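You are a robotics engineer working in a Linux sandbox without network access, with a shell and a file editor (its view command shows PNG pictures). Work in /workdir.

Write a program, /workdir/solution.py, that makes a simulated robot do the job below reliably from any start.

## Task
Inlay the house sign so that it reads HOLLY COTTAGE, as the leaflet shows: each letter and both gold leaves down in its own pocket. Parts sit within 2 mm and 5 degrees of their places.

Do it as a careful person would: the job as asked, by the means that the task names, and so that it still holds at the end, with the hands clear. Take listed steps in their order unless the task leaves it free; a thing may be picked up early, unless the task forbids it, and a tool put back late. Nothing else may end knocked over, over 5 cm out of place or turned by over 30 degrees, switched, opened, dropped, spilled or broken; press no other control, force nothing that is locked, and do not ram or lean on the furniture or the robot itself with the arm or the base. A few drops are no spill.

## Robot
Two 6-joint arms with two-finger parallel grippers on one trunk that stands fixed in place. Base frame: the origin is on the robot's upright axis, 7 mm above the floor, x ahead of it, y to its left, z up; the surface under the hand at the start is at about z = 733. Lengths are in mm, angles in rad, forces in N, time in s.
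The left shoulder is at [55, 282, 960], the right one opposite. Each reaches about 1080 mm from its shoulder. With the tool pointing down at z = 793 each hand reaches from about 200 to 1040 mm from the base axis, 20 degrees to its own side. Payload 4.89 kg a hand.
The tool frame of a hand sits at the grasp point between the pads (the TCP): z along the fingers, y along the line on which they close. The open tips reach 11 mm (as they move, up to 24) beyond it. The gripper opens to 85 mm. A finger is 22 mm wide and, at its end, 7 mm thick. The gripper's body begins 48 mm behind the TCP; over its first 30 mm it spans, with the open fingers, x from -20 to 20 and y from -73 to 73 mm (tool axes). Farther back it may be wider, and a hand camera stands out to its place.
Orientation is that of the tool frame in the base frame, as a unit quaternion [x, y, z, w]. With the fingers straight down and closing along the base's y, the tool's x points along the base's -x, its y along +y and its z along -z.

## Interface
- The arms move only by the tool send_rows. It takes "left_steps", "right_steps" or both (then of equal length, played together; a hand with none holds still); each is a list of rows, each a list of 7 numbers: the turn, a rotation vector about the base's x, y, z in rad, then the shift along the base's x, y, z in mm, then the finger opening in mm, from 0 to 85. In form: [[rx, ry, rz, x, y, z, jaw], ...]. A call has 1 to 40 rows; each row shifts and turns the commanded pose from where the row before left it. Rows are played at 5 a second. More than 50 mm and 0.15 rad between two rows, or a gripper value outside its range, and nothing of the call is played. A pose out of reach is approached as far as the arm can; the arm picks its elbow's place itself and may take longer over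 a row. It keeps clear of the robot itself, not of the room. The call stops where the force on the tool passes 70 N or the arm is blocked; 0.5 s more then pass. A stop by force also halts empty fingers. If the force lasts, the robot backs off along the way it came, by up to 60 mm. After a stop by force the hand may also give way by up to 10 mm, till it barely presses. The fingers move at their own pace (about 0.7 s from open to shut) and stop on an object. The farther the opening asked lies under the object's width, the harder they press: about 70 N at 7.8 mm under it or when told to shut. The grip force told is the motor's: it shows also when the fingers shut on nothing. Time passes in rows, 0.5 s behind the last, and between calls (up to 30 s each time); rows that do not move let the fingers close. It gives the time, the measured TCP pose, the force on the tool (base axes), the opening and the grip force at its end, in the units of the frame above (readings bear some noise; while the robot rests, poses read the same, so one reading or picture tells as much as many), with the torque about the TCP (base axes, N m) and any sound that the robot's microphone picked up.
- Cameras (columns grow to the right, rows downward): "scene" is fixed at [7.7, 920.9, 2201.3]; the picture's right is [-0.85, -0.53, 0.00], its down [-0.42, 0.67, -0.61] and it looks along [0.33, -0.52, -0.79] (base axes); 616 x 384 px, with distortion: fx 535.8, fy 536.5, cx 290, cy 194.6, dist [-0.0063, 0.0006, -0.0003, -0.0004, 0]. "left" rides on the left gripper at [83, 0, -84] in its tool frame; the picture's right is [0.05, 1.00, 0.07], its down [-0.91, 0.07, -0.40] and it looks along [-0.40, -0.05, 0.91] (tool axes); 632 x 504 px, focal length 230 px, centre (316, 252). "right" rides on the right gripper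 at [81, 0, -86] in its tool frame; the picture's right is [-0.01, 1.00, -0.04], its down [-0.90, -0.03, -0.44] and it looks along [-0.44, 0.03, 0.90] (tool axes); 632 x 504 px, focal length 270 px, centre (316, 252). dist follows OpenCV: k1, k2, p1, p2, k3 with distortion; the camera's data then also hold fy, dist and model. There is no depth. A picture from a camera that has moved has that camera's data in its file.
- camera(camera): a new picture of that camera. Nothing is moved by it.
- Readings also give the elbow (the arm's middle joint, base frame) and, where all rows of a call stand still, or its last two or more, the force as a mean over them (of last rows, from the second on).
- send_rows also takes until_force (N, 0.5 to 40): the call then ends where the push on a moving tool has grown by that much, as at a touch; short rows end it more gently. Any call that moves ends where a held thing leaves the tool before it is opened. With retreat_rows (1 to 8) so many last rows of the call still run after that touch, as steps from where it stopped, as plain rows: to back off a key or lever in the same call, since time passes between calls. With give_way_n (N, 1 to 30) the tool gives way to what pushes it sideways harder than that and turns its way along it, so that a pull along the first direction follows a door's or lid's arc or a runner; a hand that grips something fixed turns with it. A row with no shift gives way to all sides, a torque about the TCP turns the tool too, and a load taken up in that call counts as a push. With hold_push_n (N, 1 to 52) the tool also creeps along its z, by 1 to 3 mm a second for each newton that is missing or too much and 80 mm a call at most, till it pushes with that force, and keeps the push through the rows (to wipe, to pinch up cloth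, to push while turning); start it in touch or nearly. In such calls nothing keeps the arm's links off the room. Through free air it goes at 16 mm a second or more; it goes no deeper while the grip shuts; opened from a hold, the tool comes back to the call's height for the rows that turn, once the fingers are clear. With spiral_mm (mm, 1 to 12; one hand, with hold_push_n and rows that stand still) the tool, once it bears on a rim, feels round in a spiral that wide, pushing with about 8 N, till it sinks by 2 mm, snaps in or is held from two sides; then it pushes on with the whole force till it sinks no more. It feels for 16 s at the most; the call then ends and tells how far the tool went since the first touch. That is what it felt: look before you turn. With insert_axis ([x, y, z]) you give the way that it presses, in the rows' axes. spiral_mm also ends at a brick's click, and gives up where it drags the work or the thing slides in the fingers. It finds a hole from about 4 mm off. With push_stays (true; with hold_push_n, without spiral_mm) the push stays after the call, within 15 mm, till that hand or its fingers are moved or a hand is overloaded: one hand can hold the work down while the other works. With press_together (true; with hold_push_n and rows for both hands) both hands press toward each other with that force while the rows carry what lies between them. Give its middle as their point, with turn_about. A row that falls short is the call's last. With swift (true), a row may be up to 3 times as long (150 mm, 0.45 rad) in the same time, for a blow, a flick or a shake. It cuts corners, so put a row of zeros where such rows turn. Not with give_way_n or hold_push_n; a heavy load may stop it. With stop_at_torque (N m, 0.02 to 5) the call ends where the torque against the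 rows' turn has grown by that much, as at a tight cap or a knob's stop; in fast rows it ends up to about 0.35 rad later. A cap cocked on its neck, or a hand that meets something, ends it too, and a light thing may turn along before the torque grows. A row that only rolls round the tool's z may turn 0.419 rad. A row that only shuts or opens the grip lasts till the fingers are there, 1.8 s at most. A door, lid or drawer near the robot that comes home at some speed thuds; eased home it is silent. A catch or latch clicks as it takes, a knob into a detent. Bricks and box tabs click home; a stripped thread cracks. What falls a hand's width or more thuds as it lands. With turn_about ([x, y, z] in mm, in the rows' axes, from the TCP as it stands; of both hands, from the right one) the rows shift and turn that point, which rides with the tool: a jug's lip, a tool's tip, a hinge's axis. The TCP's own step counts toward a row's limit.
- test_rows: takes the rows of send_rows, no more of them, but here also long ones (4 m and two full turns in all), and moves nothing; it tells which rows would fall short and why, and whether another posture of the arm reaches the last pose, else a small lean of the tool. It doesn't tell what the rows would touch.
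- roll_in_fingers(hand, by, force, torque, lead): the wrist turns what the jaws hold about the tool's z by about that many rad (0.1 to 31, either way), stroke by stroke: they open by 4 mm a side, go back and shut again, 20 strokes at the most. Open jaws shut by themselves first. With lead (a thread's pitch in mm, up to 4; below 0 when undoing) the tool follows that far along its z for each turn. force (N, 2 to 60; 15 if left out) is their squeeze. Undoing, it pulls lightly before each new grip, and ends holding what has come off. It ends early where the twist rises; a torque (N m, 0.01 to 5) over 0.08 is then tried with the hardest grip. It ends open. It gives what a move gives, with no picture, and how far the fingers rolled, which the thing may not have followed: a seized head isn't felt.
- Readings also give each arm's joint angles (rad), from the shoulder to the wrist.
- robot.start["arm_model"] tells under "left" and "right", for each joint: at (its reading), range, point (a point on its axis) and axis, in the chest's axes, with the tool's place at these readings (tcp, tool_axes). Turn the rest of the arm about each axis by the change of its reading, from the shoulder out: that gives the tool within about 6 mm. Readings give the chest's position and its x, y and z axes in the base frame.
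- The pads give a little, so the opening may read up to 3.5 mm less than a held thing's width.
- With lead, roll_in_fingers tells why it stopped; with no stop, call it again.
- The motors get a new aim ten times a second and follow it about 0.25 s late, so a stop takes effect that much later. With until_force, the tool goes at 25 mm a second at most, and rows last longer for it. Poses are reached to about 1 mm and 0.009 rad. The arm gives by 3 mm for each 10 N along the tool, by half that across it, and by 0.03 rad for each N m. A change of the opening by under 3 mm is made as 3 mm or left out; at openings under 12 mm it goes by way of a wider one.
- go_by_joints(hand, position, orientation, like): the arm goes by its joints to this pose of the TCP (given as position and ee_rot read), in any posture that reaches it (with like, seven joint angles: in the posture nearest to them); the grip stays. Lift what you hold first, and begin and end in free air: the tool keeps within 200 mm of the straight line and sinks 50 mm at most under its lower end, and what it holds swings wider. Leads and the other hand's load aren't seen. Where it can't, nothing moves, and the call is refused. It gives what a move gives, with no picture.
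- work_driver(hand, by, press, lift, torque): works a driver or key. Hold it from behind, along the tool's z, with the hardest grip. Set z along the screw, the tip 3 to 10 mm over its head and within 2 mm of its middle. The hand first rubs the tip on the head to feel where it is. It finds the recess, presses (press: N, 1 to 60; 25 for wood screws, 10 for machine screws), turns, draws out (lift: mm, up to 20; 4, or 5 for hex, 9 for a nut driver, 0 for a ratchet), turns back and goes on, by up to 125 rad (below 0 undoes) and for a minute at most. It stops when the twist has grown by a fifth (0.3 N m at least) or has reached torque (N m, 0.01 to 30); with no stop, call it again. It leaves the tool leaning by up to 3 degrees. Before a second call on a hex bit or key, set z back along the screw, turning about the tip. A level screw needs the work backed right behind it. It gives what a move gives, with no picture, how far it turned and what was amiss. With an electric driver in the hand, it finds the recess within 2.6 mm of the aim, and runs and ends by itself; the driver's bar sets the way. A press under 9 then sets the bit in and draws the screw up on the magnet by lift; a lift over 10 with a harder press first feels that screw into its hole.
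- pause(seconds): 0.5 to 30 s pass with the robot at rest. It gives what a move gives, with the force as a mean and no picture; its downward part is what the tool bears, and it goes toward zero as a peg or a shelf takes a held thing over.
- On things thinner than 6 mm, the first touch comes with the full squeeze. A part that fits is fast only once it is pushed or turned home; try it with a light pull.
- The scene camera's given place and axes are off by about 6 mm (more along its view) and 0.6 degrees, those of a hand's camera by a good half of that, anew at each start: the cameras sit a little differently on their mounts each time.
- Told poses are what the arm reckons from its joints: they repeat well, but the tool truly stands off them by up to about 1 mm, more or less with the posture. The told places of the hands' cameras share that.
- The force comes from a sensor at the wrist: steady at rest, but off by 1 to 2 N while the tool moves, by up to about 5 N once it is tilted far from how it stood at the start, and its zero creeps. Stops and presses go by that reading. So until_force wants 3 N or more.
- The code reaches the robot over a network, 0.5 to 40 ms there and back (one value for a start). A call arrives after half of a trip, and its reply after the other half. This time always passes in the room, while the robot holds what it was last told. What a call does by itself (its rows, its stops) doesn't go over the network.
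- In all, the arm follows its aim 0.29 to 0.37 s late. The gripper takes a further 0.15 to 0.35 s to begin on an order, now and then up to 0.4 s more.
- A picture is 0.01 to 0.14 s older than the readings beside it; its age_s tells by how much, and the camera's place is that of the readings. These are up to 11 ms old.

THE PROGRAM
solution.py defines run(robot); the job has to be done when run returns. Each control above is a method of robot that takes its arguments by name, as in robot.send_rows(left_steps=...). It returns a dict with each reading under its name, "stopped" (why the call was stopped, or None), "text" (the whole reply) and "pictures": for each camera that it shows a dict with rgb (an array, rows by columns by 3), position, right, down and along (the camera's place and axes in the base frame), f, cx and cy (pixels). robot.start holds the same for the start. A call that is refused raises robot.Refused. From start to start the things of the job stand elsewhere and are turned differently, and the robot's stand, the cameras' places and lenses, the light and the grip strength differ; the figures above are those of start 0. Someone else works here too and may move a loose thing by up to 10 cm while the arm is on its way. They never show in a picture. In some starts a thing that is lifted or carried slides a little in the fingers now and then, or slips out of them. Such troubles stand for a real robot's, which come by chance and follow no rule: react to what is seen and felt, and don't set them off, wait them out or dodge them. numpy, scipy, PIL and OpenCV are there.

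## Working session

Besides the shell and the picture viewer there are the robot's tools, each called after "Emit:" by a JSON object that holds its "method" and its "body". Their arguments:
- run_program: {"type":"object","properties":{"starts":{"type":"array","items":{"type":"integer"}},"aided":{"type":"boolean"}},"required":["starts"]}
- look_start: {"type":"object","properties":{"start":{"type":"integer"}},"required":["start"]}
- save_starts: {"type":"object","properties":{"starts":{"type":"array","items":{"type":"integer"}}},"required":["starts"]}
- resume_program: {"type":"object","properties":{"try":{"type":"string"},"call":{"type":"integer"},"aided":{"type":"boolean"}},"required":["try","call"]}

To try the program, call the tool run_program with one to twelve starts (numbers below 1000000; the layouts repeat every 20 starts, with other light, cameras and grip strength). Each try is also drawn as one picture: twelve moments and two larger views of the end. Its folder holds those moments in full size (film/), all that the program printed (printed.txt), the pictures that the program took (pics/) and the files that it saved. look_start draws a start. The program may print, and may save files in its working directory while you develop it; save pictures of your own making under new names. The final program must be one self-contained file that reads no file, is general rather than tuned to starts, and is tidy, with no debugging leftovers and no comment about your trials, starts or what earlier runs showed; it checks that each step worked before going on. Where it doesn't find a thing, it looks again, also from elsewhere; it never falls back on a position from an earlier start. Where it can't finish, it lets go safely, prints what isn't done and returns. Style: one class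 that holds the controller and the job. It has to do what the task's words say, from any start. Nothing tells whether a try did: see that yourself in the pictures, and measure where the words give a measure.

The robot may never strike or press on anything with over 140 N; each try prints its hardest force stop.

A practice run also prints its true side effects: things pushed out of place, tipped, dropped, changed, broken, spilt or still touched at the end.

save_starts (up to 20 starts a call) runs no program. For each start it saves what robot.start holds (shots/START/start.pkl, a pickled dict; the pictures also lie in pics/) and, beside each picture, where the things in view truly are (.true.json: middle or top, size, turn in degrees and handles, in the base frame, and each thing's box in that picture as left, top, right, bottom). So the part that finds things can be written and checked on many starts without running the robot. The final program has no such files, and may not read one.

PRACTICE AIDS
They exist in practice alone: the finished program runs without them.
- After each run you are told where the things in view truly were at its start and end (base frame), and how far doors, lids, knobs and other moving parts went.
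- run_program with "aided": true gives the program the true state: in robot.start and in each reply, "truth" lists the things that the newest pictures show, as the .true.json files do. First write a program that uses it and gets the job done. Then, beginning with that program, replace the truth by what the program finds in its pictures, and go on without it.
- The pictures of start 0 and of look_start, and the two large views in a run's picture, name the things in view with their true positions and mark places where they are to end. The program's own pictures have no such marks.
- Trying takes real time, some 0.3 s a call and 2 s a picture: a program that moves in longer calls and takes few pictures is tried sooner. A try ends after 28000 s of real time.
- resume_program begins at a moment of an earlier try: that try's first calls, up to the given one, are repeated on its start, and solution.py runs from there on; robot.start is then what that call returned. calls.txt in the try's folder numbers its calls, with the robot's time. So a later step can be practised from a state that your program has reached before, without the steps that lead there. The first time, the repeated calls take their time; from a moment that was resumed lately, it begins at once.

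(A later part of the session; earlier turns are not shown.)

View /workdir/out/a.png

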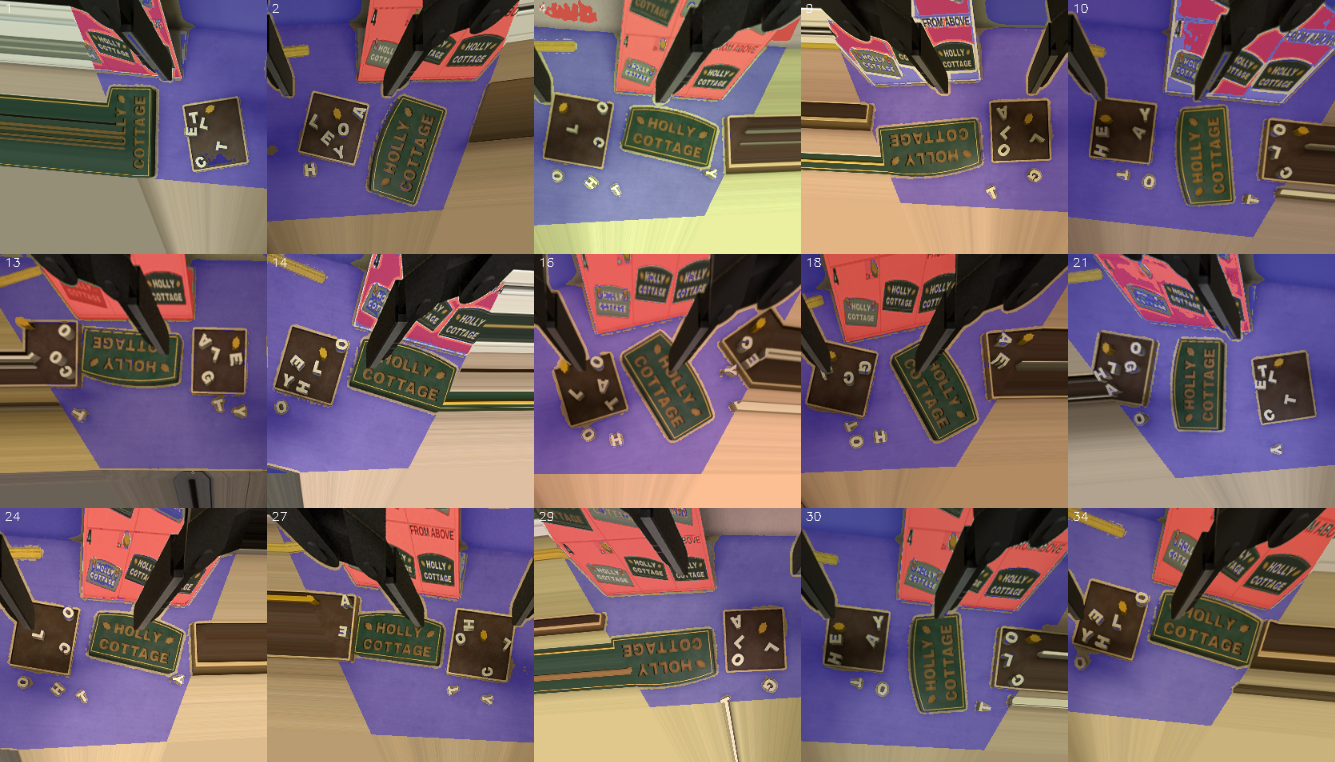

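```bash
cd /workdir && ls dev && cat dev/p0_head.py | cut -c1-220 && cat dev/mk.sh
```

```text
V.py
ba.py
ba2.py
exp1.py
explore_base.py
geo.py
leaf.py
list.py
mk.sh
model.py
outlines.txt
p0_head.py
p1_vision.py
p2_ctrl.py
parts.py
poly.py
show_held.py
t_leaflet.py
t_plq.py
truth.py
vis0.py
"""Inlays the house sign HOLLY COTTAGE in the leaflet's order: top row, bottom row, leaves.

The hand cameras are calibrated on the plaque.  Each part is found by its outline and gripped by
its upper half.  Over the plaque, the held part and its pocket are measured in one picture, and
the part is then felt into the pocket.  Lengths are in mm, angles in rad, poses are 4 x 4
matrices; the frame of a part or of the plaque lies in the middle of its top face.
"""
from types import SimpleNamespace

import cv2
import numpy as np
from numpy.lib.stride_tricks import sliding_window_view
from numpy.linalg import inv, norm
from scipy.ndimage import gaussian_filter1d, maximum_filter
from scipy.optimize import least_squares
from scipy.spatial import cKDTree
from scipy.spatial.transform import Rotation

# The design of the sign for a plaque 360 mm long; the actual size is measured.
LEAF = "leaf"
OUTLINES = {
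    "H": "-17.98,21.48 -17.98,-21.48 -6.38,-21.48 -6.38,-5.27 6.38,-5.27 6.38,-21.48 "
         "17.98,-21.48 17.98,21.48 6.38,21.48 6.38,5.92 -6.38,5.92 -6.38,21.48",
    "O": "-3.45,22.12 -7.88,21.06 -12.21,18.74 -14.46,16.53 -16.38,13.93 -17.63,11.44 "
         "-19.11,6.49 -19.58,-0.76 -19.17,-6.13 -17.32,-12.39 -14.57,-16.51 -11.34,-19.35 "
         "-7.57,-21.12 -3.81,-22.02 1.55,-22.25 5.61,-21.67 9.54,-20.24 12.52,-18.36 "
         "14.99,-15.94 17.07,-12.54 18.36,-9.32 19.41,-3.6 19.54,0.4 19.08,6.15 18.15,9.88 "
         "16.81,13.16 14.81,16.14 12.46,18.47 8.85,20.61 5.03,21.85 1.11,22.24 | -0.9,11.92 "
         "2.34,11.45 4.49,10.26 6.42,8 7.61,3.75 7.58,-3.02 6.81,-7.3 4.91,-10.07 2,-11.67 "
         "-1.9,-11.66 -4.71,-10.2 -6.71,-7.32 -7.54,-3.76 -7.48,4.21 -6.51,7.89 -4.33,10.62",
    "L": "-15.05,21.48 -15.05,-21.48 15.05,-21.48 15.05,-10.41 -3.47,-10.41 -3.47,21.48",
    "Y": "-19.96,21.48 -5.65,-5 -5.65,-21.48 5.93,-21.48 5.93,-4.84 20.03,21.48 7.42,21.48 "
         "0.34,6.98 -6.71,21.48",
    "C": "-3.09,22.07 -6.38,21.25 -9.37,20.05 -13.44,16.68 -15.9,12.65 -17.24,8.74 -18.03,3.59 "
         "-18.01,-4.54 -16.93,-9.44 -15.55,-13.33 -13.64,-16.21 -11.3,-18.66 -7.94,-20.7 "
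         "-4.61,-21.71 -0.92,-22.28 4.33,-22.01 7.55,-21.23 10.05,-20.13 12.49,-18.54 "
         "14.57,-16.36 16.31,-13.4 17.77,-8.18 18.01,-4.09 7.42,-4.15 6.9,-7.23 5.47,-9.93 "
         "2.38,-11.79 -1.49,-11.71 -4.2,-9.73 -5.94,-5.24 -6.29,0.75 -6.06,4.56 -5.31,7.68 "
         "-3.69,10.44 -1.2,11.55 1.81,11.72 4.18,10.64 5.91,8.6 7.16,3.74 17.92,3.94 17.64,8.08 "
         "16.78,11.86 15.44,14.77 14.13,16.56 10.71,19.81 6.98,21.43 4.59,22.02 0.91,22.28",
    "T": "-17.57,21.48 -17.57,10.35 -5.82,10.35 -5.82,-21.48 5.82,-21.48 5.82,10.35 17.57,10.35 "
         "17.57,21.48",
    "A": "-6.78,21.48 -19.91,-21.48 -8.03,-21.48 -6.55,-15.52 6.05,-15.52 7.69,-21.48 "
         "19.91,-21.48 6.75,21.48 | -0.18,9.99 3.53,-5.67 -3.92,-5.67",
    "G": "-12.06,18.41 -14.87,15.5 -16.91,12.07 -18.38,7.32 -19,2.95 -19.16,-1.34 -18.35,-8.53 "
         "-16.85,-12.99 -15.08,-16.17 -12.61,-18.73 -10.47,-20.17 -7.86,-21.34 -3.8,-22.18 "
         "0.73,-22.24 3.89,-21.72 7.33,-20.58 11.84,-17.63 12.96,-21.53 18.87,-21.39 18.92,2.25 "
         "-0.3,2.4 -0.17,-6.33 8.44,-6.5 6.37,-9.78 3.68,-11.67 -0.32,-11.84 -3.21,-10.95 "
         "-5.9,-8.38 -7.18,-4.32 -7.26,3.42 -6.53,7.05 -4.95,9.61 -2.37,11.33 1.3,11.95 "
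         "4.45,11.16 6.51,9.5 8.4,5.87 19.1,5.96 18.4,10.48 17.1,13.76 15.32,16.32 13.19,18.38 "
         "10.63,19.94 7.39,21.29 2.77,22.23 -3.82,21.96 -8.54,20.48",
    "E": "-15.82,21.48 -15.82,-21.48 15.82,-21.48 15.82,-11.22 -4.14,-11.22 -4.14,-4.71 "
         "12.57,-4.71 12.57,5.22 -4.14,5.22 -4.14,11.18 15.37,11.18 15.37,21.48",
    LEAF: "23.2,0.5 19.24,2.41 15.23,6.26 12.71,11.27 8.07,10.73 3.91,11.6 0.5,13.65 -0.75,13.65 "
          "-4.36,11.57 -8.42,10.72 -13.1,11.28 -14.92,6.54 -18.17,2.75 -21.9,0.45 -21.9,-0.45 "
          "-18.17,-2.75 -14.92,-6.54 -13.1,-11.28 -8.42,-10.72 -4.36,-11.57 -0.75,-13.65 "
          "0.5,-13.65 3.91,-11.6 8.07,-10.73 12.71,-11.27 15.23,-6.26 19.24,-2.41 23.2,-0.5",
}
STEPS = [
    [("H", -79.76, 28.89, 0), ("O", -36.02, 28.88, 0), ("L", 4.91, 28.9, 0),
     ("L", 41.34, 28.9, 0), ("Y", 77.69, 28.91, 0)],
    [("C", -125.81, -46.19, 0), ("O", -82.02, -46.2, 0), ("T", -38.65, -46.14, 0),
     ("T", 2.9, -46.14, 0), ("A", 41.76, -46.14, 0), ("G", 86.94, -46.14, 0),
     ("E", 127.99, -46.15, 0)],
    [(LEAF, -132.22, 28.97, 140), (LEAF, 132.06, 29.0, 40)],
]
PART_THICKNESS = 16.07
PLAQUE_THICKNESS = 23.6
POCKET_DEPTH = 5.3
POCKET_PLAY = 0.38
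GOLD_LINE_WIDTH = 2.9
PLAQUE_MARGIN = 8.2
BETWEEN_ROWS = -8.6

# Ways to hold a part: turn of the closing line from the part's y in degrees, shift across that
# line, and how much less secure the hold is than the best one.
GRASPS = {
    "H": [(0, 0, 0), (90, 0, 0), (90, 9, 1), (90, -9, 1)],
    "O": [(0, 0, 0), (90, 0, 0), (0, 5, 1), (0, -5, 1), (90, 5, 1), (90, -5, 1),
          (20, 0, 4), (-20, 0, 4), (45, 0, 4), (-45, 0, 4), (70, 0, 4), (-70, 0, 4)],
    "L": [(0, -6, 0), (0, -11, 1), (0, 0, 1), (90, -13, 2), (90, -19, 3), (90, 8, 3)],
    "Y": [(0, 0, 0), (90, -21, 4), (90, 15, 6)],
    "C": [(0, 0, 0), (0, 5, 1), (0, -5, 1), (90, 0, 1), (45, 0, 4), (-45, 0, 4)],
    "T": [(0, 0, 0), (0, 6, 1), (0, -6, 1), (90, 13, 2), (90, 19, 3), (90, -8, 3)],
    "A": [(0, 0, 0), (90, -15, 6), (90, 0, 7)],
    "G": [(0, 0, 0), (0, 5, 1), (0, -5, 1), (90, 0, 1), (90, -5, 2), (45, 0, 5), (-45, 0, 4)],
    "E": [(0, 0, 0), (0, 7, 1), (0, -7, 1), (90, 13, 2), (90, -13, 2)],
    LEAF: [(11, 0, 0), (-11, 0, 0), (48, 0, 4), (-48, 0, 4), (90, 0, 6)],
}
NEARLY_SYMMETRIC = ("H", LEAF)
ONE_SIDED = ("L", "G")

TEMPLATE_STEP, TEMPLATE_HALF = 1.5, 20

# How far a fit may stray from its guess: along x, y, z and about x, y, z.
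LYING = (20, 20, 4, 0.08, 0.08, 0.5)
LEVEL = (20, 20, 4, 0.001, 0.001, 0.5)
IN_PLANE = (5, 5, 0.02, 0.001, 0.001, 0.2)
PLAQUE_NEARBY = (5, 5, 0.3, 0.0005, 0.0005, 0.03)
PLAQUE_ANYWHERE = (40, 40, 40, 0.03, 0.03, 0.2)

DOWN = np.diag([-1.0, 1.0, -1.0, 1.0])
HALF_TURN = np.diag([-1.0, -1.0, 1.0, 1.0])
OPEN = 85.0
VIEWING_JAW = 72.0
SQUEEZE = 6.5
FINGER_WIDTH, FINGER_THICKNESS = 22.0, 7.5
TIPS_OVER_BASE = 7.7
WRIST_RANGE = 2.93
TRAVEL_HEIGHT = 60.0
cd /workdir; cat dev/p0_head.py dev/p1_vision.py > dev/V.py
```

```bash
cd /workdir && cat dev/p1_vision.py
```

```text
# ---------------------------------------------------------------------------------- geometry

def pose(place=(0, 0, 0), turn=(0, 0, 0)):
    result = np.eye(4)
    result[:3, :3] = cv2.Rodrigues(np.array(turn, float))[0]
    result[:3, 3] = place
    return result


def flat(place, yaw):
    return pose(place, (0, 0, yaw))


def apply(frame, points):
    return np.asarray(points) @ frame[:3, :3].T + frame[:3, 3]


def raised(frame, height):
    return pose((0, 0, height)) @ frame


def at_height(frame, z):
    return raised(frame, z - frame[2, 3])


def levelled(frame):
    return flat(frame[:3, 3], yaw_of(frame))


def yaw_of(frame):
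    return np.arctan2(frame[1, 0] - frame[0, 1], frame[0, 0] + frame[1, 1])


def tilt_of(frame):
    return np.arccos(min(1.0, abs(frame[2, 2])))


def wrap(angle):
    return (angle + np.pi) % (2 * np.pi) - np.pi


def offset(a, b):
    """Shift and turn that lead from pose a to pose b, in the axes of a."""
    step = inv(a) @ b
    return np.r_[step[:3, 3], Rotation.from_matrix(step[:3, :3]).as_rotvec()]


def distance(a, b):
    return norm(a[:2, 3] - b[:2, 3])


def in_space(xy, z=0.0):
    return np.concatenate([xy, np.full(xy.shape[:-1] + (1,), z)], -1)


def grid(low, high, step):
    return np.stack(np.meshgrid(np.arange(low[0], high[0] + step / 2, step),
                                np.arange(low[1], high[1] + step / 2, step)), -1)


def sides(ring):
    """Directions, lengths and outward normals of a polygon's sides."""
    along = np.roll(ring, -1, 0) - ring
    length = norm(along, axis=1)
    along = along / length[:, None]
    return along, length, np.c_[along[:, 1], -along[:, 0]]


def widened(ring, by):
    after = sides(ring)[2]
    before = np.roll(after, 1, 0)
    return ring + by * (after + before) / (1 + (after * before).sum(1))[:, None]


def along_outline(rings, step, trim=1.0):
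    """Evenly spaced points of an outline with their normals, leaving out sharp corners."""
    points, normals = [], []
    for ring in rings:
        along, length, outward = sides(ring)
        run = np.r_[0, np.cumsum(length)]
        at = np.linspace(0, run[-1], int(run[-1] / step), endpoint=False) + step / 2
        sharp = (along * np.roll(along, 1, 0)).sum(1) < 0.75
        at = at[(abs(at[:, None] - run[np.r_[sharp, sharp[0]]]) >= trim).all(1)]
        side = np.searchsorted(run, at) - 1
        points.append(ring[side] + along[side] * (at - run[side])[:, None])
        normals.append(outward[side])
    return in_space(np.concatenate(points)), in_space(np.concatenate(normals))


def filled(rings, shape):
    """Mask of polygons that are given in pixels."""
    rings = [np.round(np.clip(ring, -1e4, 1e4) * 16).astype(np.int32) for ring in rings]
    return cv2.fillPoly(np.zeros(shape, np.uint8), rings, 1, shift=4)


def part_shape(kind, scale, face_down=False):
    rings = [np.array([pair.split(",") for pair in ring.split()], float) * scale
             for ring in OUTLINES[kind].split("|")]
    if face_down:
        rings = [ring[::-1] * [-1, 1] for ring in rings]
    points, normals = along_outline(rings, 1.0)
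    solid = filled([(ring + 30) * 2 for ring in rings], (121, 121))
    face = cv2.erode(solid, np.ones((11, 11)))
    return SimpleNamespace(kind=kind, face_down=face_down, rings=rings, points=points,
                           normals=normals, rim=along_outline(rings[:1], 0.5, 0)[0], solid=solid,
                           face=in_space(grid((-30, -30), (30, 30), 1.5)[face[::3, ::3] > 0]),
                           thickness=PART_THICKNESS * scale, scale=scale)


def plaque_shape(scale):
    x = np.linspace(171.9, -171.9, 61)
    line = np.vstack([[(-171.9, -87.17), (171.9, -87.17)], np.c_[x, 86.96 - 8.037e-4 * x * x]])
    pockets = []
    for step, row in enumerate(STEPS):
        for kind, x, y, degrees in row:
            place = flat((x * scale, y * scale, 0), np.radians(degrees))
            shape = part_shape(kind, scale)
            rings = [apply(place, in_space(widened(ring, POCKET_PLAY * scale)))[:, :2]
                     for ring in shape.rings]
            pockets.append(SimpleNamespace(kind=kind, step=step, pose=place, shape=shape,
                                           rings=rings))
    return SimpleNamespace(scale=scale, pockets=pockets, line=along_outline([line * scale], 3, 6),
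                           rim=widened(line, PLAQUE_MARGIN) * scale,
                           edges=along_outline([r for p in pockets for r in p.rings], 2, 1.5))


def tip_length(jaw):
    """How far the fingertips reach beyond the TCP at this opening."""
    return np.sqrt(57.15 ** 2 - (jaw / 2 - 5.5) ** 2) - 32.4


def grasps_of(shape):
    """The ways to hold a part, each with the tool's pose in the part's frame."""
    grasps = []
    mirror = -1 if shape.face_down else 1
    for degrees, shift, cost in GRASPS[shape.kind]:
        line = flat((0, 0, 0), mirror * np.radians(degrees)) @ pose((mirror * shift * shape.scale, 0, 0))
        rim = apply(inv(line), shape.rim)
        between = rim[abs(rim[:, 0]) < FINGER_WIDTH / 2, 1]
        width = np.ptp(between)
        height = tip_length(width) + TIPS_OVER_BASE - shape.thickness
        tool = line @ pose((0, between.min() + width / 2, height)) @ DOWN
        grasps += [SimpleNamespace(tool=way, width=width, cost=cost, name=(degrees, shift))
                   for way in (tool, tool @ HALF_TURN)]
    return grasps


def finger_room(tool, width, obstacles):
    """The free space beside a part of this width for the more hemmed-in finger."""
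    near = apply(inv(tool), obstacles)
    beside = abs(near[abs(near[:, 0]) < FINGER_WIDTH / 2 + 1.5, 1]) - width / 2
    return min(beside[beside > -1], default=np.inf)


# ---------------------------------------------------------------------------------- pictures

def told_pose(picture):
    result = pose(picture["position"])
    axes = np.stack([picture["right"], picture["down"], picture["along"]], 1)
    result[:3, :3] = Rotation.from_matrix(axes).as_matrix()
    return result


def make_view(picture, correction=np.eye(4), tool=None, jaw=0.0):
    told = told_pose(picture)
    return SimpleNamespace(rgb=picture["rgb"].astype(np.float32), told=told, tool=tool, jaw=jaw,
                           pose=told @ correction, f=picture["f"],
                           centre=np.array([picture["cx"], picture["cy"]]) - 0.5)


def project(view, points):
    seen = (points - view.pose[:3, 3]) @ view.pose[:3, :3]
    return seen[..., :2] / np.maximum(seen[..., 2:], 1) * view.f + view.centre


def unproject(view, pixels, z):
    rays = in_space((pixels - view.centre) / view.f, 1.0) @ view.pose[:3, :3].T
    return view.pose[:3, 3] + rays * ((z - view.pose[2, 3]) / np.minimum(rays[..., 2:], -1e-3))


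def sample(image, pixels):
    return cv2.remap(image, pixels.astype(np.float32), None, cv2.INTER_LINEAR,
                     borderMode=cv2.BORDER_REPLICATE)


def in_sight(view, points):
    """Which points are inside the picture and not behind the camera's own gripper."""
    pixels = project(view, points)
    free = ((pixels > 4) & (pixels < np.array(view.rgb.shape[1::-1]) - 5)).all(-1)
    if view.tool is None:
        return free
    eye = apply(inv(view.tool), view.pose[:3, 3])
    rays = apply(inv(view.tool), points) - eye
    for x in (13, 0, -13):
        share = (x - eye[0]) / np.minimum(rays[..., 0], -1e-6)
        aside = abs(eye[1] + share * rays[..., 1]) - view.jaw / 2
        behind = tip_length(view.jaw) - eye[2] - share * rays[..., 2]
        finger = (behind > -2) & (aside > -2.5) & (aside < 10 + 0.5 * behind)
        free &= ~((share < 1) & (finger | (behind > 38)))
    return free


def silhouettes(view, parts, margin):
    """Mask of the pixels that these parts may cover."""
    mask = np.zeros(view.rgb.shape[:2], np.uint8)
    for part in parts:
        top = in_space(part.shape.rings[0])
        corners = apply(part.pose, np.vstack([top, top - (0, 0, part.shape.thickness)]))
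        hull = cv2.convexHull(project(view, corners).astype(np.float32))[:, 0]
        mask |= filled([hull], mask.shape)
    return cv2.dilate(mask, np.ones((2 * margin + 1,) * 2, np.uint8))


def cross_sections(view, frame, points, normals, steps):
    """Pixels and picture normals of outline points, and the colours across the outline."""
    pixels = project(view, apply(frame, points))
    along = project(view, apply(frame, points + 0.1 * np.cross((0, 0, 1), normals))) - pixels
    along /= norm(along, axis=1)[:, None] + 1e-12
    across = np.c_[-along[:, 1], along[:, 0]]
    line = pixels[:, None] + across[:, None] * steps[:, None]
    colours = sum(sample(view.rgb, line + along[:, None] * k) for k in (-0.8, 0, 0.8)) / 3
    return pixels, across, colours


def slope(sections):
    return 2 * gaussian_filter1d(sections, 1.2, axis=1, order=1, mode="nearest")


def nearest_peaks(response, steps, reach, ample):
    """Place and weight of the clear peak nearest to the middle of each cross section."""
    response = np.maximum(response, 0)
    peak = (response >= np.roll(response, 1, 1)) & (response > np.roll(response, -1, 1))
    weight = (peak & (abs(steps) <= reach)) * response / (response + ample)
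    best = (weight * np.exp(-0.5 * (steps / reach) ** 2)).argmax(1).clip(1, len(steps) - 2)
    rows = np.arange(len(best))
    a, b, c = (response[rows, best + k] for k in (-1, 0, 1))
    place = steps[best] + np.clip(0.25 * (a - c) / np.minimum(a - 2 * b + c, -1e-9), -1, 1)
    return place, weight[rows, best]


def align(frame, sightings, prior, spread, tolerance, swell=1e-3):
    """Moves a frame till its outline points lie on the edges found for them.

    A sighting is (view, points, edge pixels, edge normals, weights).  The frame is held to the
    prior pose within spread; the whole outline may look wider or thinner by about swell pixels.
    """
    spread = np.r_[spread, swell] * 2
    grown = 0.0
    for _ in range(3):
        slopes, misses = [], []
        for view, points, edges, across, _ in sightings:
            to_camera = inv(view.pose) @ frame
            seen = apply(to_camera, points)
            depth = np.maximum(seen[:, 2:], 1)
            ray = seen[:, :2] / depth
            pull = np.c_[across, -(across * ray).sum(1)] * view.f / depth @ to_camera[:3, :3]
            slopes.append(np.c_[pull, np.cross(points, pull), np.ones(len(points))])
            misses.append(((ray * view.f + view.centre - edges) * across).sum(1) + grown)
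        miss = np.concatenate(misses)
        weight = np.concatenate([s[4] for s in sightings]) / (1 + (miss / tolerance) ** 2)
        system = np.vstack([np.vstack(slopes) * weight[:, None], np.diag(1 / spread)])
        wanted = np.r_[miss * weight, np.r_[offset(prior, frame), grown] / spread]
        step = -np.linalg.solve(system.T @ system, system.T @ wanted)
        frame, grown = frame @ pose(step[:3], step[3:6]), grown + step[6]
    return frame, miss


# ---------------------------------------------------------------------------------- the plaque

def fit_plaque(view, plaque, guess, spread, reaches=(6, 4, 2.5, 1.5), covered=()):
    """Pose of the plaque from its gold line and open pockets, and the share of them found."""
    cover = silhouettes(view, covered, 4)

    def usable(points, normals):
        world = apply(frame, points)
        keep = in_sight(view, world) & (sample(cover, project(view, world)[None])[0] == 0)
        return points[keep], normals[keep]

    frame = guess
    for reach in reaches:
        steps = np.arange(-reach - 3, reach + 3.1, 0.5)
        (line, outward), (rims, normals) = usable(*plaque.line), usable(*plaque.edges)
        if len(line) < 10:
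            return guess, 0.0
        half = outward * GOLD_LINE_WIDTH * plaque.scale / 2
        pixels, across, middle = cross_sections(view, frame, line, outward, steps)
        rise, fall = (slope(cross_sections(view, frame, line + side, outward, steps)[2][..., 0])
                      for side in (-half, half))
        ridge = np.sqrt(rise.clip(0) * (-fall).clip(0)) / (middle[..., 0].mean(1)[:, None] + 10)
        place, weight = nearest_peaks(ridge, steps, reach, 0.1)
        sightings = [(view, line, pixels + across * place[:, None], across, weight)]
        if len(rims):
            pixels, across, colours = cross_sections(view, frame, rims, normals, steps)
            red, green = colours[..., 0], colours[..., 1]
            wood = np.percentile(green / (red + 1), 25)
            paint = (green - wood * red) / (green.mean(1)[:, None] + 10)
            place, weight = nearest_peaks(slope(paint), steps, reach, 0.05)
            sightings.append((view, rims, pixels + across * place[:, None], across, 0.6 * weight))
        frame, miss = align(frame, sightings, guess, spread, 0.45 * reach)
    found = (abs(miss) < 0.8) & (np.concatenate([s[4] for s in sightings]) > 0.2)
    return frame, found.mean()


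def find_plaque(view, z, scales):
    """Searches a whole picture for the plaque near height z: (quality, pose, scale)."""
    step, half = 4.0, 54
    ground = in_space(grid((100, -750), (1250, 750), step), z)

    def pattern(image):
        return cv2.GaussianBlur(image, (0, 0), 0.8) - cv2.GaussianBlur(image, (0, 0), 4)

    colours = sample(cv2.GaussianBlur(view.rgb, (0, 0), 0.8), project(view, ground))
    green = (colours[..., 1] - colours[..., 0]) / (colours[..., 1] + colours[..., 0] + 30)
    picture = (np.tanh(pattern(green) / 0.04) * in_sight(view, ground)).astype(np.float32)
    matches = []
    for scale in scales:
        plaque = plaque_shape(scale)
        rings = [plaque.rim] + [ring for pocket in plaque.pockets for ring in pocket.rings]
        for yaw in np.radians(np.arange(0, 360, 4)):
            turn = flat((0, 0, 0), yaw)[:2, :2]
            mask = filled([ring @ turn.T / step + half for ring in rings], (2 * half + 1,) * 2)
            template = pattern(mask.astype(np.float32))
            _, score, _, (x, y) = cv2.minMaxLoc(cv2.matchTemplate(picture, template, cv2.TM_CCORR))
            matches.append((score / norm(template), flat(ground[y + half, x + half], yaw), plaque))
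    fits = []
    for _, guess, plaque in sorted(matches, key=lambda match: -match[0])[:3]:
        frame, quality = fit_plaque(view, plaque, guess, (50, 50, 50, 0.01, 0.01, 1),
                                    (9, 6, 6, 4, 2.5, 1.5))
        fits.append((quality, frame, plaque.scale))
    return max(fits, key=lambda fit: fit[0])


# ---------------------------------------------------------------------------------- the parts

def visible_edges(view, shape, frame, with_base):
    """Points and normals of the edges of a part that show clearly in a picture."""
    top, normals = shape.points, shape.normals
    base = top - (0, 0, shape.thickness)
    pixels, across, _ = cross_sections(view, frame, top, normals, np.zeros(1))
    wall = ((project(view, apply(frame, base)) - pixels) * across).sum(1)
    # A side wall that shows as a thin strip blurs both of its edges.
    clear, low = (wall < 0.3) | (wall > 3.5), (wall > 3.5) & with_base
    if with_base:
        rays = apply(inv(frame), view.pose[:3, 3]) - base
        heights = np.linspace(0.3, 1.2, 7)[:, None, None] * shape.thickness
        passed = (base + rays * heights / np.maximum(rays[:, 2:], 1))[..., :2]
        low &= sample(shape.solid, (passed + 30) * 2).max(0) == 0
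    return np.vstack([top[clear], base[low]]), np.vstack([normals[clear], normals[low]])


def fit_part(views, shape, guess, spread, reaches=(4, 3, 2, 1.5), held=False):
    """Fits a part's outline to one or more pictures."""
    frame = guess
    for reach in reaches:
        steps = np.arange(-reach - 3, reach + 3.1, 0.5)
        sightings = []
        for view in views:
            points, normals = visible_edges(view, shape, frame, held)
            pixels, across, colours = cross_sections(view, frame, points, normals, steps)
            keep = in_sight(view, apply(frame, points)) | held
            bright = colours.mean(2).max(1)[:, None] + 10
            place, weight = nearest_peaks(norm(slope(colours), axis=2) / bright, steps, reach, 0.1)
            edges = pixels + across * place[:, None]
            sightings.append((view, points[keep], edges[keep], across[keep], weight[keep]))
        frame, miss = align(frame, sightings, guess, spread, 0.35 * reach, swell=0.15)
    weight = np.concatenate([s[4] for s in sightings])
    found = np.exp(-0.5 * (miss / 0.5) ** 2) * np.minimum(1, weight / 0.35)
    quality = found.sum() / max(len(found), 0.5 * len(views) * len(shape.points))
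    face = sample(views[0].rgb, project(views[0], apply(frame, shape.face))[None])[0]
    return SimpleNamespace(kind=shape.kind, shape=shape, pose=frame, quality=quality,
                           colour=np.median(face, 0), views=views)


def part_templates(shapes):
    """Edge patterns of all shapes at all turns, as rows of one matrix."""
    size = 2 * TEMPLATE_HALF + 1
    rows, labels = [], []
    for shape in shapes:
        for yaw in np.radians(np.arange(0, 180 if shape.kind == "O" else 360, 7.5)):
            turn = flat((0, 0, 0), yaw)
            angle = 2 * (yaw + np.arctan2(shape.normals[:, 1], shape.normals[:, 0]))
            layers = np.zeros((3, size, size), np.float32)
            for layer, points, values in zip(layers, (shape.points, shape.points, shape.face),
                                             (np.cos(angle), np.sin(angle), -0.5)):
                at = apply(turn, points)[:, :2] / TEMPLATE_STEP + TEMPLATE_HALF
                columns, lines = (np.clip(1 - abs(at[:, k, None] - np.arange(size)), 0, 1)
                                  for k in (0, 1))
                layer += (lines.T * values) @ columns / len(points)
            rows.append(layers.ravel())
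            labels.append((shape, yaw))
    return np.array(rows), labels


def find_parts(view, templates, z, centre, radius):
    """All parts that a picture shows lying about height z, within radius of a centre."""
    patterns, labels = templates
    extent = radius + TEMPLATE_HALF * TEMPLATE_STEP
    ground = in_space(grid(centre[:2] - extent, centre[:2] + extent, TEMPLATE_STEP), z)
    pixels_per_step = TEMPLATE_STEP * view.f / (view.pose[2, 3] - z)
    smooth = cv2.GaussianBlur(view.rgb, (0, 0), max(0.5, 0.3 * pixels_per_step))
    top = np.log(sample(smooth, project(view, ground)) + 25)
    gx, gy = cv2.Scharr(top, -1, 1, 0) / 32, cv2.Scharr(top, -1, 0, 1) / 32
    xx, yy, xy = (gx * gx).sum(2), (gy * gy).sum(2), (gx * gy).sum(2)
    visible = in_sight(view, ground)
    field = np.stack([xx - yy, 2 * xy, xx + yy]) * visible / (xx + yy + 0.05 ** 2)
    busy = visible & (cv2.blur(field[2], (25, 25)) > 0.12)
    busy &= norm(ground[..., :2] - centre[:2], axis=-1) < radius - TEMPLATE_STEP
    windows = sliding_window_view(field, (3,) + (2 * TEMPLATE_HALF + 1,) * 2)[0]

    def scores_at(cells):
        patches = windows[cells[:, 0] - TEMPLATE_HALF, cells[:, 1] - TEMPLATE_HALF]
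        return patches.reshape(len(cells), -1) @ patterns.T

    best = np.zeros(busy.shape, np.float32)
    cells = np.argwhere(busy)
    for first in range(0, len(cells), 2000):
        chunk = cells[first:first + 2000]
        best[chunk[:, 0], chunk[:, 1]] = scores_at(chunk).max(1)
    peaks = np.argwhere((best == maximum_filter(best, 7)) & (best > 0.28))
    fits = []
    for peak in sorted(peaks, key=lambda cell: -best[tuple(cell)])[:70]:
        near = cells[abs(cells - peak).max(1) <= 3]
        scores = scores_at(near)
        tried = []
        for index in np.argsort(-scores.max(0))[:12]:
            shape, yaw = labels[index]
            if scores[:, index].max() < 0.8 * scores.max() or len(tried) == 4:
                break
            if any(shape is other and abs(wrap(yaw - turn)) < 0.5 for other, turn in tried):
                continue
            tried.append((shape, yaw))
            guess = flat(ground[tuple(near[scores[:, index].argmax()])], yaw)
            fit = fit_part([view], shape, guess, LYING, (1.5 + pixels_per_step // 1, 2, 1.5, 1.5))
            fit.match = scores[:, index].max()
            fits.append(fit)
    parts = []
    for fit in sorted(fits, key=lambda fit: -fit.quality - 0.5 * fit.match):
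        if fit.quality > 0.6 and all(distance(fit.pose, part.pose) > 22 for part in parts):
            parts.append(fit)
    return parts


# ---------------------------------------------------------------------------------- the table

def table_colour(view, plaque_rim, z):
    """Logarithm of the table's colour round the plaque, or None if it isn't in view."""
    ring = np.vstack([along_outline([widened(plaque_rim, by)], 5)[0] for by in (30, 45)])
    ring = (ring + (0, 0, z))[in_sight(view, ring + (0, 0, z))]
    if len(ring) < 100:
        return None
    colours = np.log(sample(view.rgb, project(view, ring)[None])[0] + 10)
    low, high = np.percentile(colours.sum(1), (45, 75))
    return np.median(colours[(colours.sum(1) >= low) & (colours.sum(1) <= high)], 0)


def table_map(view, ground, colour):
    """Masks over a grid on the table: where it is bare, and where the leaflet's paper shows."""
    top = np.log(sample(cv2.GaussianBlur(view.rgb, (0, 0), 1.2), project(view, ground)) + 10)
    visible = in_sight(view, ground)
    light = (top - colour).mean(2)
    tint = cv2.blur(top - colour - light[..., None], (3, 3))
    rough = abs(top - cv2.GaussianBlur(top, (0, 0), 2)).max(2)
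    bare = visible & (abs(light) < 0.6) & (abs(tint).max(2) < 0.12) & (rough < 0.06)
    white = visible & (light > -0.15) & (tint[..., 2] - tint[..., :2].mean(2) + 0.25 * light > 0.15)
    _, patch, sizes, _ = cv2.connectedComponentsWithStats(white.astype(np.uint8))
    cell = norm(ground[0, 1] - ground[0, 0]) ** 2
    return bare, white & (sizes[patch, cv2.CC_STAT_AREA] * cell > 4500)
```

```bash
cd /workdir && cat dev/p2_ctrl.py && cat dev/exp1.py && cat dev/truth.py
```

```text
class SignInlayer:
    """Drives both arms and does the job."""

    def __init__(self, robot):
        self.robot = robot
        self.state = robot.start
        self.hands = [self.describe_hand("left", 1), self.describe_hand("right", -1)]
        self.plaque = None
        self.plaque_pose = None

    def describe_hand(self, name, side):
        chest = np.array(self.state["chest position"])
        hand = SimpleNamespace(name=name, side=side, jaw=OPEN, correction=np.eye(4), parked=False,
                               base=chest + self.state["arm_model"][name]["point"][0])
        hand.aim = self.tool(hand)
        hand.mount = inv(hand.aim) @ told_pose(self.state["pictures"][name])
        return hand

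    # ------------------------------------------------------------------------------ the arms

    def tool(self, hand):
        turn = Rotation.from_quat(self.state[hand.name + "_ee_rot"]).as_rotvec()
        return pose(self.state[hand.name + "_position"], turn)

    def width(self, hand):
        return self.state[hand.name + "_width"]

    def force(self, hand):
        return np.array(self.state[hand.name + "_ft_force"])

    @staticmethod
    def reach_left(hand, place):
        """By how much the arm could reach farther out than this place, tool pointing down."""
        rise = place[2] + 242 - hand.base[2]
        most = np.hypot(np.sqrt(max(0, 812 ** 2 - rise ** 2)) + 100, 133)
        return most - norm(place[:2] - hand.base[:2])

    @staticmethod
    def heading(hand, place):
        """Direction of the arm's plane; with the tool at this yaw the wrist is in mid-range."""
        x, y = place[:2] - hand.base[:2]
        return np.arctan2(y, x) + hand.side * np.arcsin(min(1, 133.5 / np.hypot(x, y)))

    def wrist(self, hand, tool):
        return wrap(yaw_of(tool @ DOWN) - self.heading(hand, tool[:3, 3]))

    def send(self, hand, rows, **options):
        rows = [[float(value) for value in row] for row in rows]
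        self.state = self.robot.send_rows(**{hand.name + "_steps": rows}, **options)
        hand.jaw, hand.parked = rows[-1][6], False
        for row in rows:
            hand.aim = pose(hand.aim[:3, 3] + row[3:6], row[:3]) @ pose(-hand.aim[:3, 3]) @ hand.aim
        lag = offset(hand.aim, self.tool(hand))
        arrived = not self.state["stopped"] and norm(lag[:3]) < 4 and norm(lag[3:]) < 0.03
        if not arrived:
            hand.aim = self.tool(hand)
        return arrived

    def rows_between(self, hand, start, end, jaw, pace):
        """Rows of a straight move that turns the wrist the way its range allows."""
        yaws = [self.heading(hand, tool[:3, 3]) + self.wrist(hand, tool) for tool in (start, end)]
        leans = [offset(flat(tool[:3, 3], yaw) @ DOWN, tool)[3:]
                 for tool, yaw in zip((start, end), yaws)]
        shift = end[:3, 3] - start[:3, 3]
        turn = abs(yaws[1] - yaws[0]) + norm(leans[1] - leans[0])
        count = int(np.ceil(max(norm(shift) / pace, turn / 0.14, 1)))
        turns = [Rotation.from_matrix((flat((0, 0, 0), yaw) @ DOWN @ pose(turn=lean))[:3, :3])
                 for yaw, lean in zip(np.linspace(*yaws, count + 1), np.linspace(*leans, count + 1))]
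        return [[*(after * before.inv()).as_rotvec(), *(shift / count), jaw]
                for before, after in zip(turns, turns[1:])]

    def move(self, hand, *targets, jaw=None, pace=45, rest=0, **options):
        """Moves the tool through these poses; tells whether it arrived."""
        jaw = hand.jaw if jaw is None else jaw
        rows = []
        for start, end in zip((hand.aim,) + targets, targets):
            rows += self.rows_between(hand, start, end, jaw, pace)
        rows += [[0] * 6 + [jaw]] * rest
        return all(self.send(hand, rows[first:first + 40], **options)
                   for first in range(0, len(rows), 40))

    def set_jaw(self, hand, jaw):
        self.send(hand, [[0] * 6 + [jaw]] * 3)

    def park(self, hand):
        if not hand.parked:
            place = np.array([hand.base[0] + 300, hand.base[1] + 130 * hand.side, hand.base[2] + 40])
            lift = np.clip(place[2] - 80 - hand.aim[2, 3], 0, 90)
            self.move(hand, raised(hand.aim, lift), flat(place, 0) @ DOWN, jaw=OPEN)
            hand.parked = True

    def use(self, hand):
        for other in self.hands:
            if other is not hand:
                self.park(other)

    # ------------------------------------------------------------------------------ the cameras

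    def look(self, hand):
        picture = self.robot.camera(camera=hand.name)["pictures"][hand.name]
        tool = told_pose(picture) @ inv(hand.mount)
        return make_view(picture, hand.correction, tool, self.width(hand))

    def viewpoint(self, hand, target, height, yaw):
        """Tool pose within reach that puts the camera about this high over a target."""
        ahead = hand.mount[0, 3] - 0.14 * height
        place = target + (ahead * np.cos(yaw), ahead * np.sin(yaw), height + hand.mount[2, 3])
        inward = (hand.base[:2] - place[:2]) / norm(hand.base[:2] - place[:2])
        place[:2] += inward * max(0, 25 - self.reach_left(hand, place))
        return flat(place, yaw) @ DOWN

    def locate_plaque(self):
        views = [make_view(self.state["pictures"][hand.name], tool=hand.aim, jaw=OPEN)
                 for hand in self.hands]
        z = 762
        view, (quality, frame, scale) = max(
            ((view, find_plaque(view, z, np.arange(0.85, 1.06, 0.05))) for view in views),
            key=lambda found: found[1][0])
        middle = unproject(view, project(view, frame[:3, 3]), z)
        self.plaque = plaque_shape(scale * (view.pose[2, 3] - z) / (view.pose[2, 3] - frame[2, 3]))
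        self.plaque_pose = flat(middle, yaw_of(frame))

    def calibrate(self, hand):
        """Finds how the hand's camera sits, and the plaque's size, from several views and a touch."""
        self.use(hand)
        middle = self.plaque_pose[:3, 3]
        sightings = []
        for turn, height in ((0, 310), (1.8, 190), (0, 170), (-1.8, 190), (-0.9, 270)):
            self.move(hand, self.viewpoint(hand, middle, height, self.heading(hand, middle) + turn), rest=2)
            view = self.look(hand)
            frame, quality = fit_plaque(view, self.plaque, self.plaque_pose, (30, 30, 30, .02, .02, .1), (14, 9, 6, 4, 2.5, 1.5))
            if quality < 0.6:
                quality, frame, _ = find_plaque(view, middle[2], [self.plaque.scale])
            frame, quality = fit_plaque(view, self.plaque, frame, (30, 30, 30, .05, .05, .1), (2.5, 1.5, 1.5))
            print('calib view',round(quality,2))
            sightings.append((view.told, inv(view.pose) @ frame))
            self.plaque_pose = flat(frame[:3, 3], yaw_of(frame))

        def solve(touched):
            def misses(x):
                plaque = flat(x[6:9], x[9])
                rows = [x[:6] / (3, 3, 6, 0.007, 0.007, 0.007), [(x[8] - z) / 0.05 for z in touched]]
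                for told, seen in sightings:
                    resized = pose(seen[:3, 3] * (x[10] - 1)) @ seen
                    rows.append(offset(plaque, told @ pose(x[:3], x[3:6]) @ resized)
                                / (0.2, 0.2, 0.2, 0.001, 0.001, 0.001))
                return np.concatenate(rows)
            guess = np.r_[np.zeros(6), self.plaque_pose[:3, 3], yaw_of(self.plaque_pose), 1]
            return least_squares(misses, guess, x_scale="jac")

        x = solve([]).x
        spots = [flat(x[6:9], x[9]) @ pose((along, -8.6 * self.plaque.scale, tip_length(0))) @ DOWN for along in (0, -60, 60, -120, 120)]
        spot = max(spots, key=lambda tool: min(40, self.reach_left(hand, tool[:3, 3])))
        if abs(self.wrist(hand, spot)) > np.pi / 2:
            spot = spot @ flat((0, 0, 0), np.pi)
        self.move(hand, raised(spot, 60), raised(spot, 22), jaw=0, rest=2)
        self.move(hand, raised(spot, -22), pace=2, until_force=4)
        touched = self.tool(hand)[2, 3] - tip_length(0)
        print('touch', touched, x[8], self.force(hand))
        self.move(hand, raised(hand.aim, 60))
        fit = solve([touched]); x = fit.x
        hand.correction = pose(x[:3], x[3:6])
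        self.plaque_pose = flat(x[6:9], x[9])
        self.plaque = plaque_shape(self.plaque.scale * x[10])
        print('calib', hand.name, x.round(4), self.plaque.scale, 'res', fit.fun[7:].reshape(-1, 6).std(0).round(2))

import pickle
np.set_printoptions(suppress=True,linewidth=200)
def run(robot):
    J=SignInlayer(robot);log=[]
    try: go(J,robot,log)
    finally: pickle.dump(log,open('log.pkl','wb'))
def go(J,robot,log):
    J.locate_plaque()
    for h in J.hands: J.calibrate(h)
    T=[t for t in robot.start['truth'] if 'inlay' in t['name']]
    kind=lambda t:'leaf' if 'leaf in' in t['name'] else t['name'][7].upper()
    seated=[];s=J.plaque.scale
    fmt=lambda o:str(np.r_[o[:3],np.degrees(o[3:])].round(2))
    for pk in J.plaque.pockets:
        t=[t for t in T if kind(t)==pk.kind][0];T.remove(t);sh=pk.shape
        P=flat([*t['centre'][:2],t['foot_top_z'][1]],np.radians(t['yaw']))
        goal=J.plaque_pose@pk.pose
        h=max(J.hands,key=lambda h:min(J.reach_left(h,P[:3,3]),J.reach_left(h,goal[:3,3])))
        J.use(h)
        w=np.ptp(sh.rings[0][:,1]);u=-6*s if pk.kind=='L' else 0;a=np.radians(11) if pk.kind==LEAF else 0
        G=[flat((u,0,tip_length(w)-(sh.thickness-8)),a+b)@DOWN for b in (0,np.pi)]
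        g=min(G,key=lambda g:max(abs(J.wrist(h,P@g)),abs(J.wrist(h,goal@g))))
        at=lambda T,z:raised(T,z-T[2,3]);safe=J.plaque_pose[2,3]+60
        J.move(h,at(h.aim,max(safe,h.aim[2,3])),at(P@g,safe+15),raised(P@g,30),jaw=70,rest=2)
        v=J.look(h);f=fit_part([v],sh,P,LYING,(6,4,3,2,1.5));print('==',pk.kind,h.name,'seen',fmt(offset(P,f.pose)),round(f.quality,2))
        P=flat(f.pose[:3,3],yaw_of(f.pose))
        J.move(h,raised(P@g,14),jaw=w+7,rest=2)
        ok=J.move(h,P@g,pace=5,until_force=6)
        J.set_jaw(h,w-6)
        grip0=inv(J.tool(h))@P
        print(' grip',ok,round(w,1),J.width(h),J.state[h.name+'_grasp_force'])
        grip=inv(g)
        J.move(h,at(h.aim,safe),at(goal@g,safe),rest=2)
        for lift in (4,None):
            v=J.look(h);f=fit_part([v],sh,v.tool@grip,(3,1,1,.02,.02,.2),held=True);new=inv(v.tool)@f.pose
            F,q=fit_plaque(v,J.plaque,J.plaque_pose,(3,3,.5,.001,.001,.02),covered=seated+[f])
            print(' held',fmt(offset(grip,new)),round(f.quality,2),'dz0',offset(grip0,new)[2].round(2),'plaque',fmt(offset(J.plaque_pose,F)),round(q,2));grip=new
            v.rgb=v.rgb.astype(np.uint8);log.append((pk.kind,v,f.pose,F,grip0,s))
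            goal=raised(F@pk.pose,sh.thickness)
            level=inv(v.tool)@flat(f.pose[:3,3],yaw_of(f.pose))
            if lift: J.move(h,raised(goal,lift)@inv(level),pace=15,rest=2)
        err=lambda:offset(goal,J.tool(h)@level)
        e=err();print(' err',fmt(e))
        J.move(h,raised(goal,1.5)@inv(J.tool(h)@level)@h.aim,rest=1);print(' err',fmt(err()))
        J.move(h,raised(h.aim,-10),pace=1.5,until_force=5);e=err();print(' down',fmt(e),J.force(h),J.state[h.name+'_torque'])
        if e[2]>-2:
            t0=J.state['time_s'];J.send(h,[[0]*6+[h.jaw]]*10,hold_push_n=10,spiral_mm=2);h.aim=J.tool(h)
            print(' spiral',fmt(err()),J.force(h),round(J.state['time_s']-t0,1),J.state['stopped'],[l for l in J.state['text'].split('\n') if not l.startswith(('left_','right_','chest','time'))and 'allow' not in l])
        else:
            J.move(h,raised(h.aim,-6),pace=1.5,until_force=10);print(' push',fmt(err()),J.force(h))
        v=J.look(h);f=fit_part([v],sh,v.tool@grip,(3,1,2,.05,.05,.2),held=True);print(' slid',fmt(offset(grip,inv(v.tool)@f.pose)))
        J.set_jaw(h,w+7);J.move(h,raised(h.aim,18));J.move(h,raised(h.aim,18),jaw=70,rest=2)
        v=J.look(h);f=fit_part([v],sh,f.pose,LYING);seated.append(f)
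        F,q=fit_plaque(v,J.plaque,J.plaque_pose,(3,3,.5,.001,.001,.02),covered=seated)
        print(' final',fmt(offset(raised(F@pk.pose,sh.thickness),f.pose)),round(f.quality,2))
    for h in J.hands: J.park(h)
import json,pickle
def things(s):
    th={}
    for c in ('scene','left','right'):
        for t in json.load(open(f'/workdir/shots/{s}/pics/000_{c}.true.json'))['things']:
            th[(t['name'],tuple(t['centre']))]=t
    return list(th.values())
def start(s): return pickle.load(open(f'/workdir/shots/{s}/start.pkl','rb'))
def kind(t): return 'leaf' if 'leaf in' in t['name'] else t['name'][7].upper()
```

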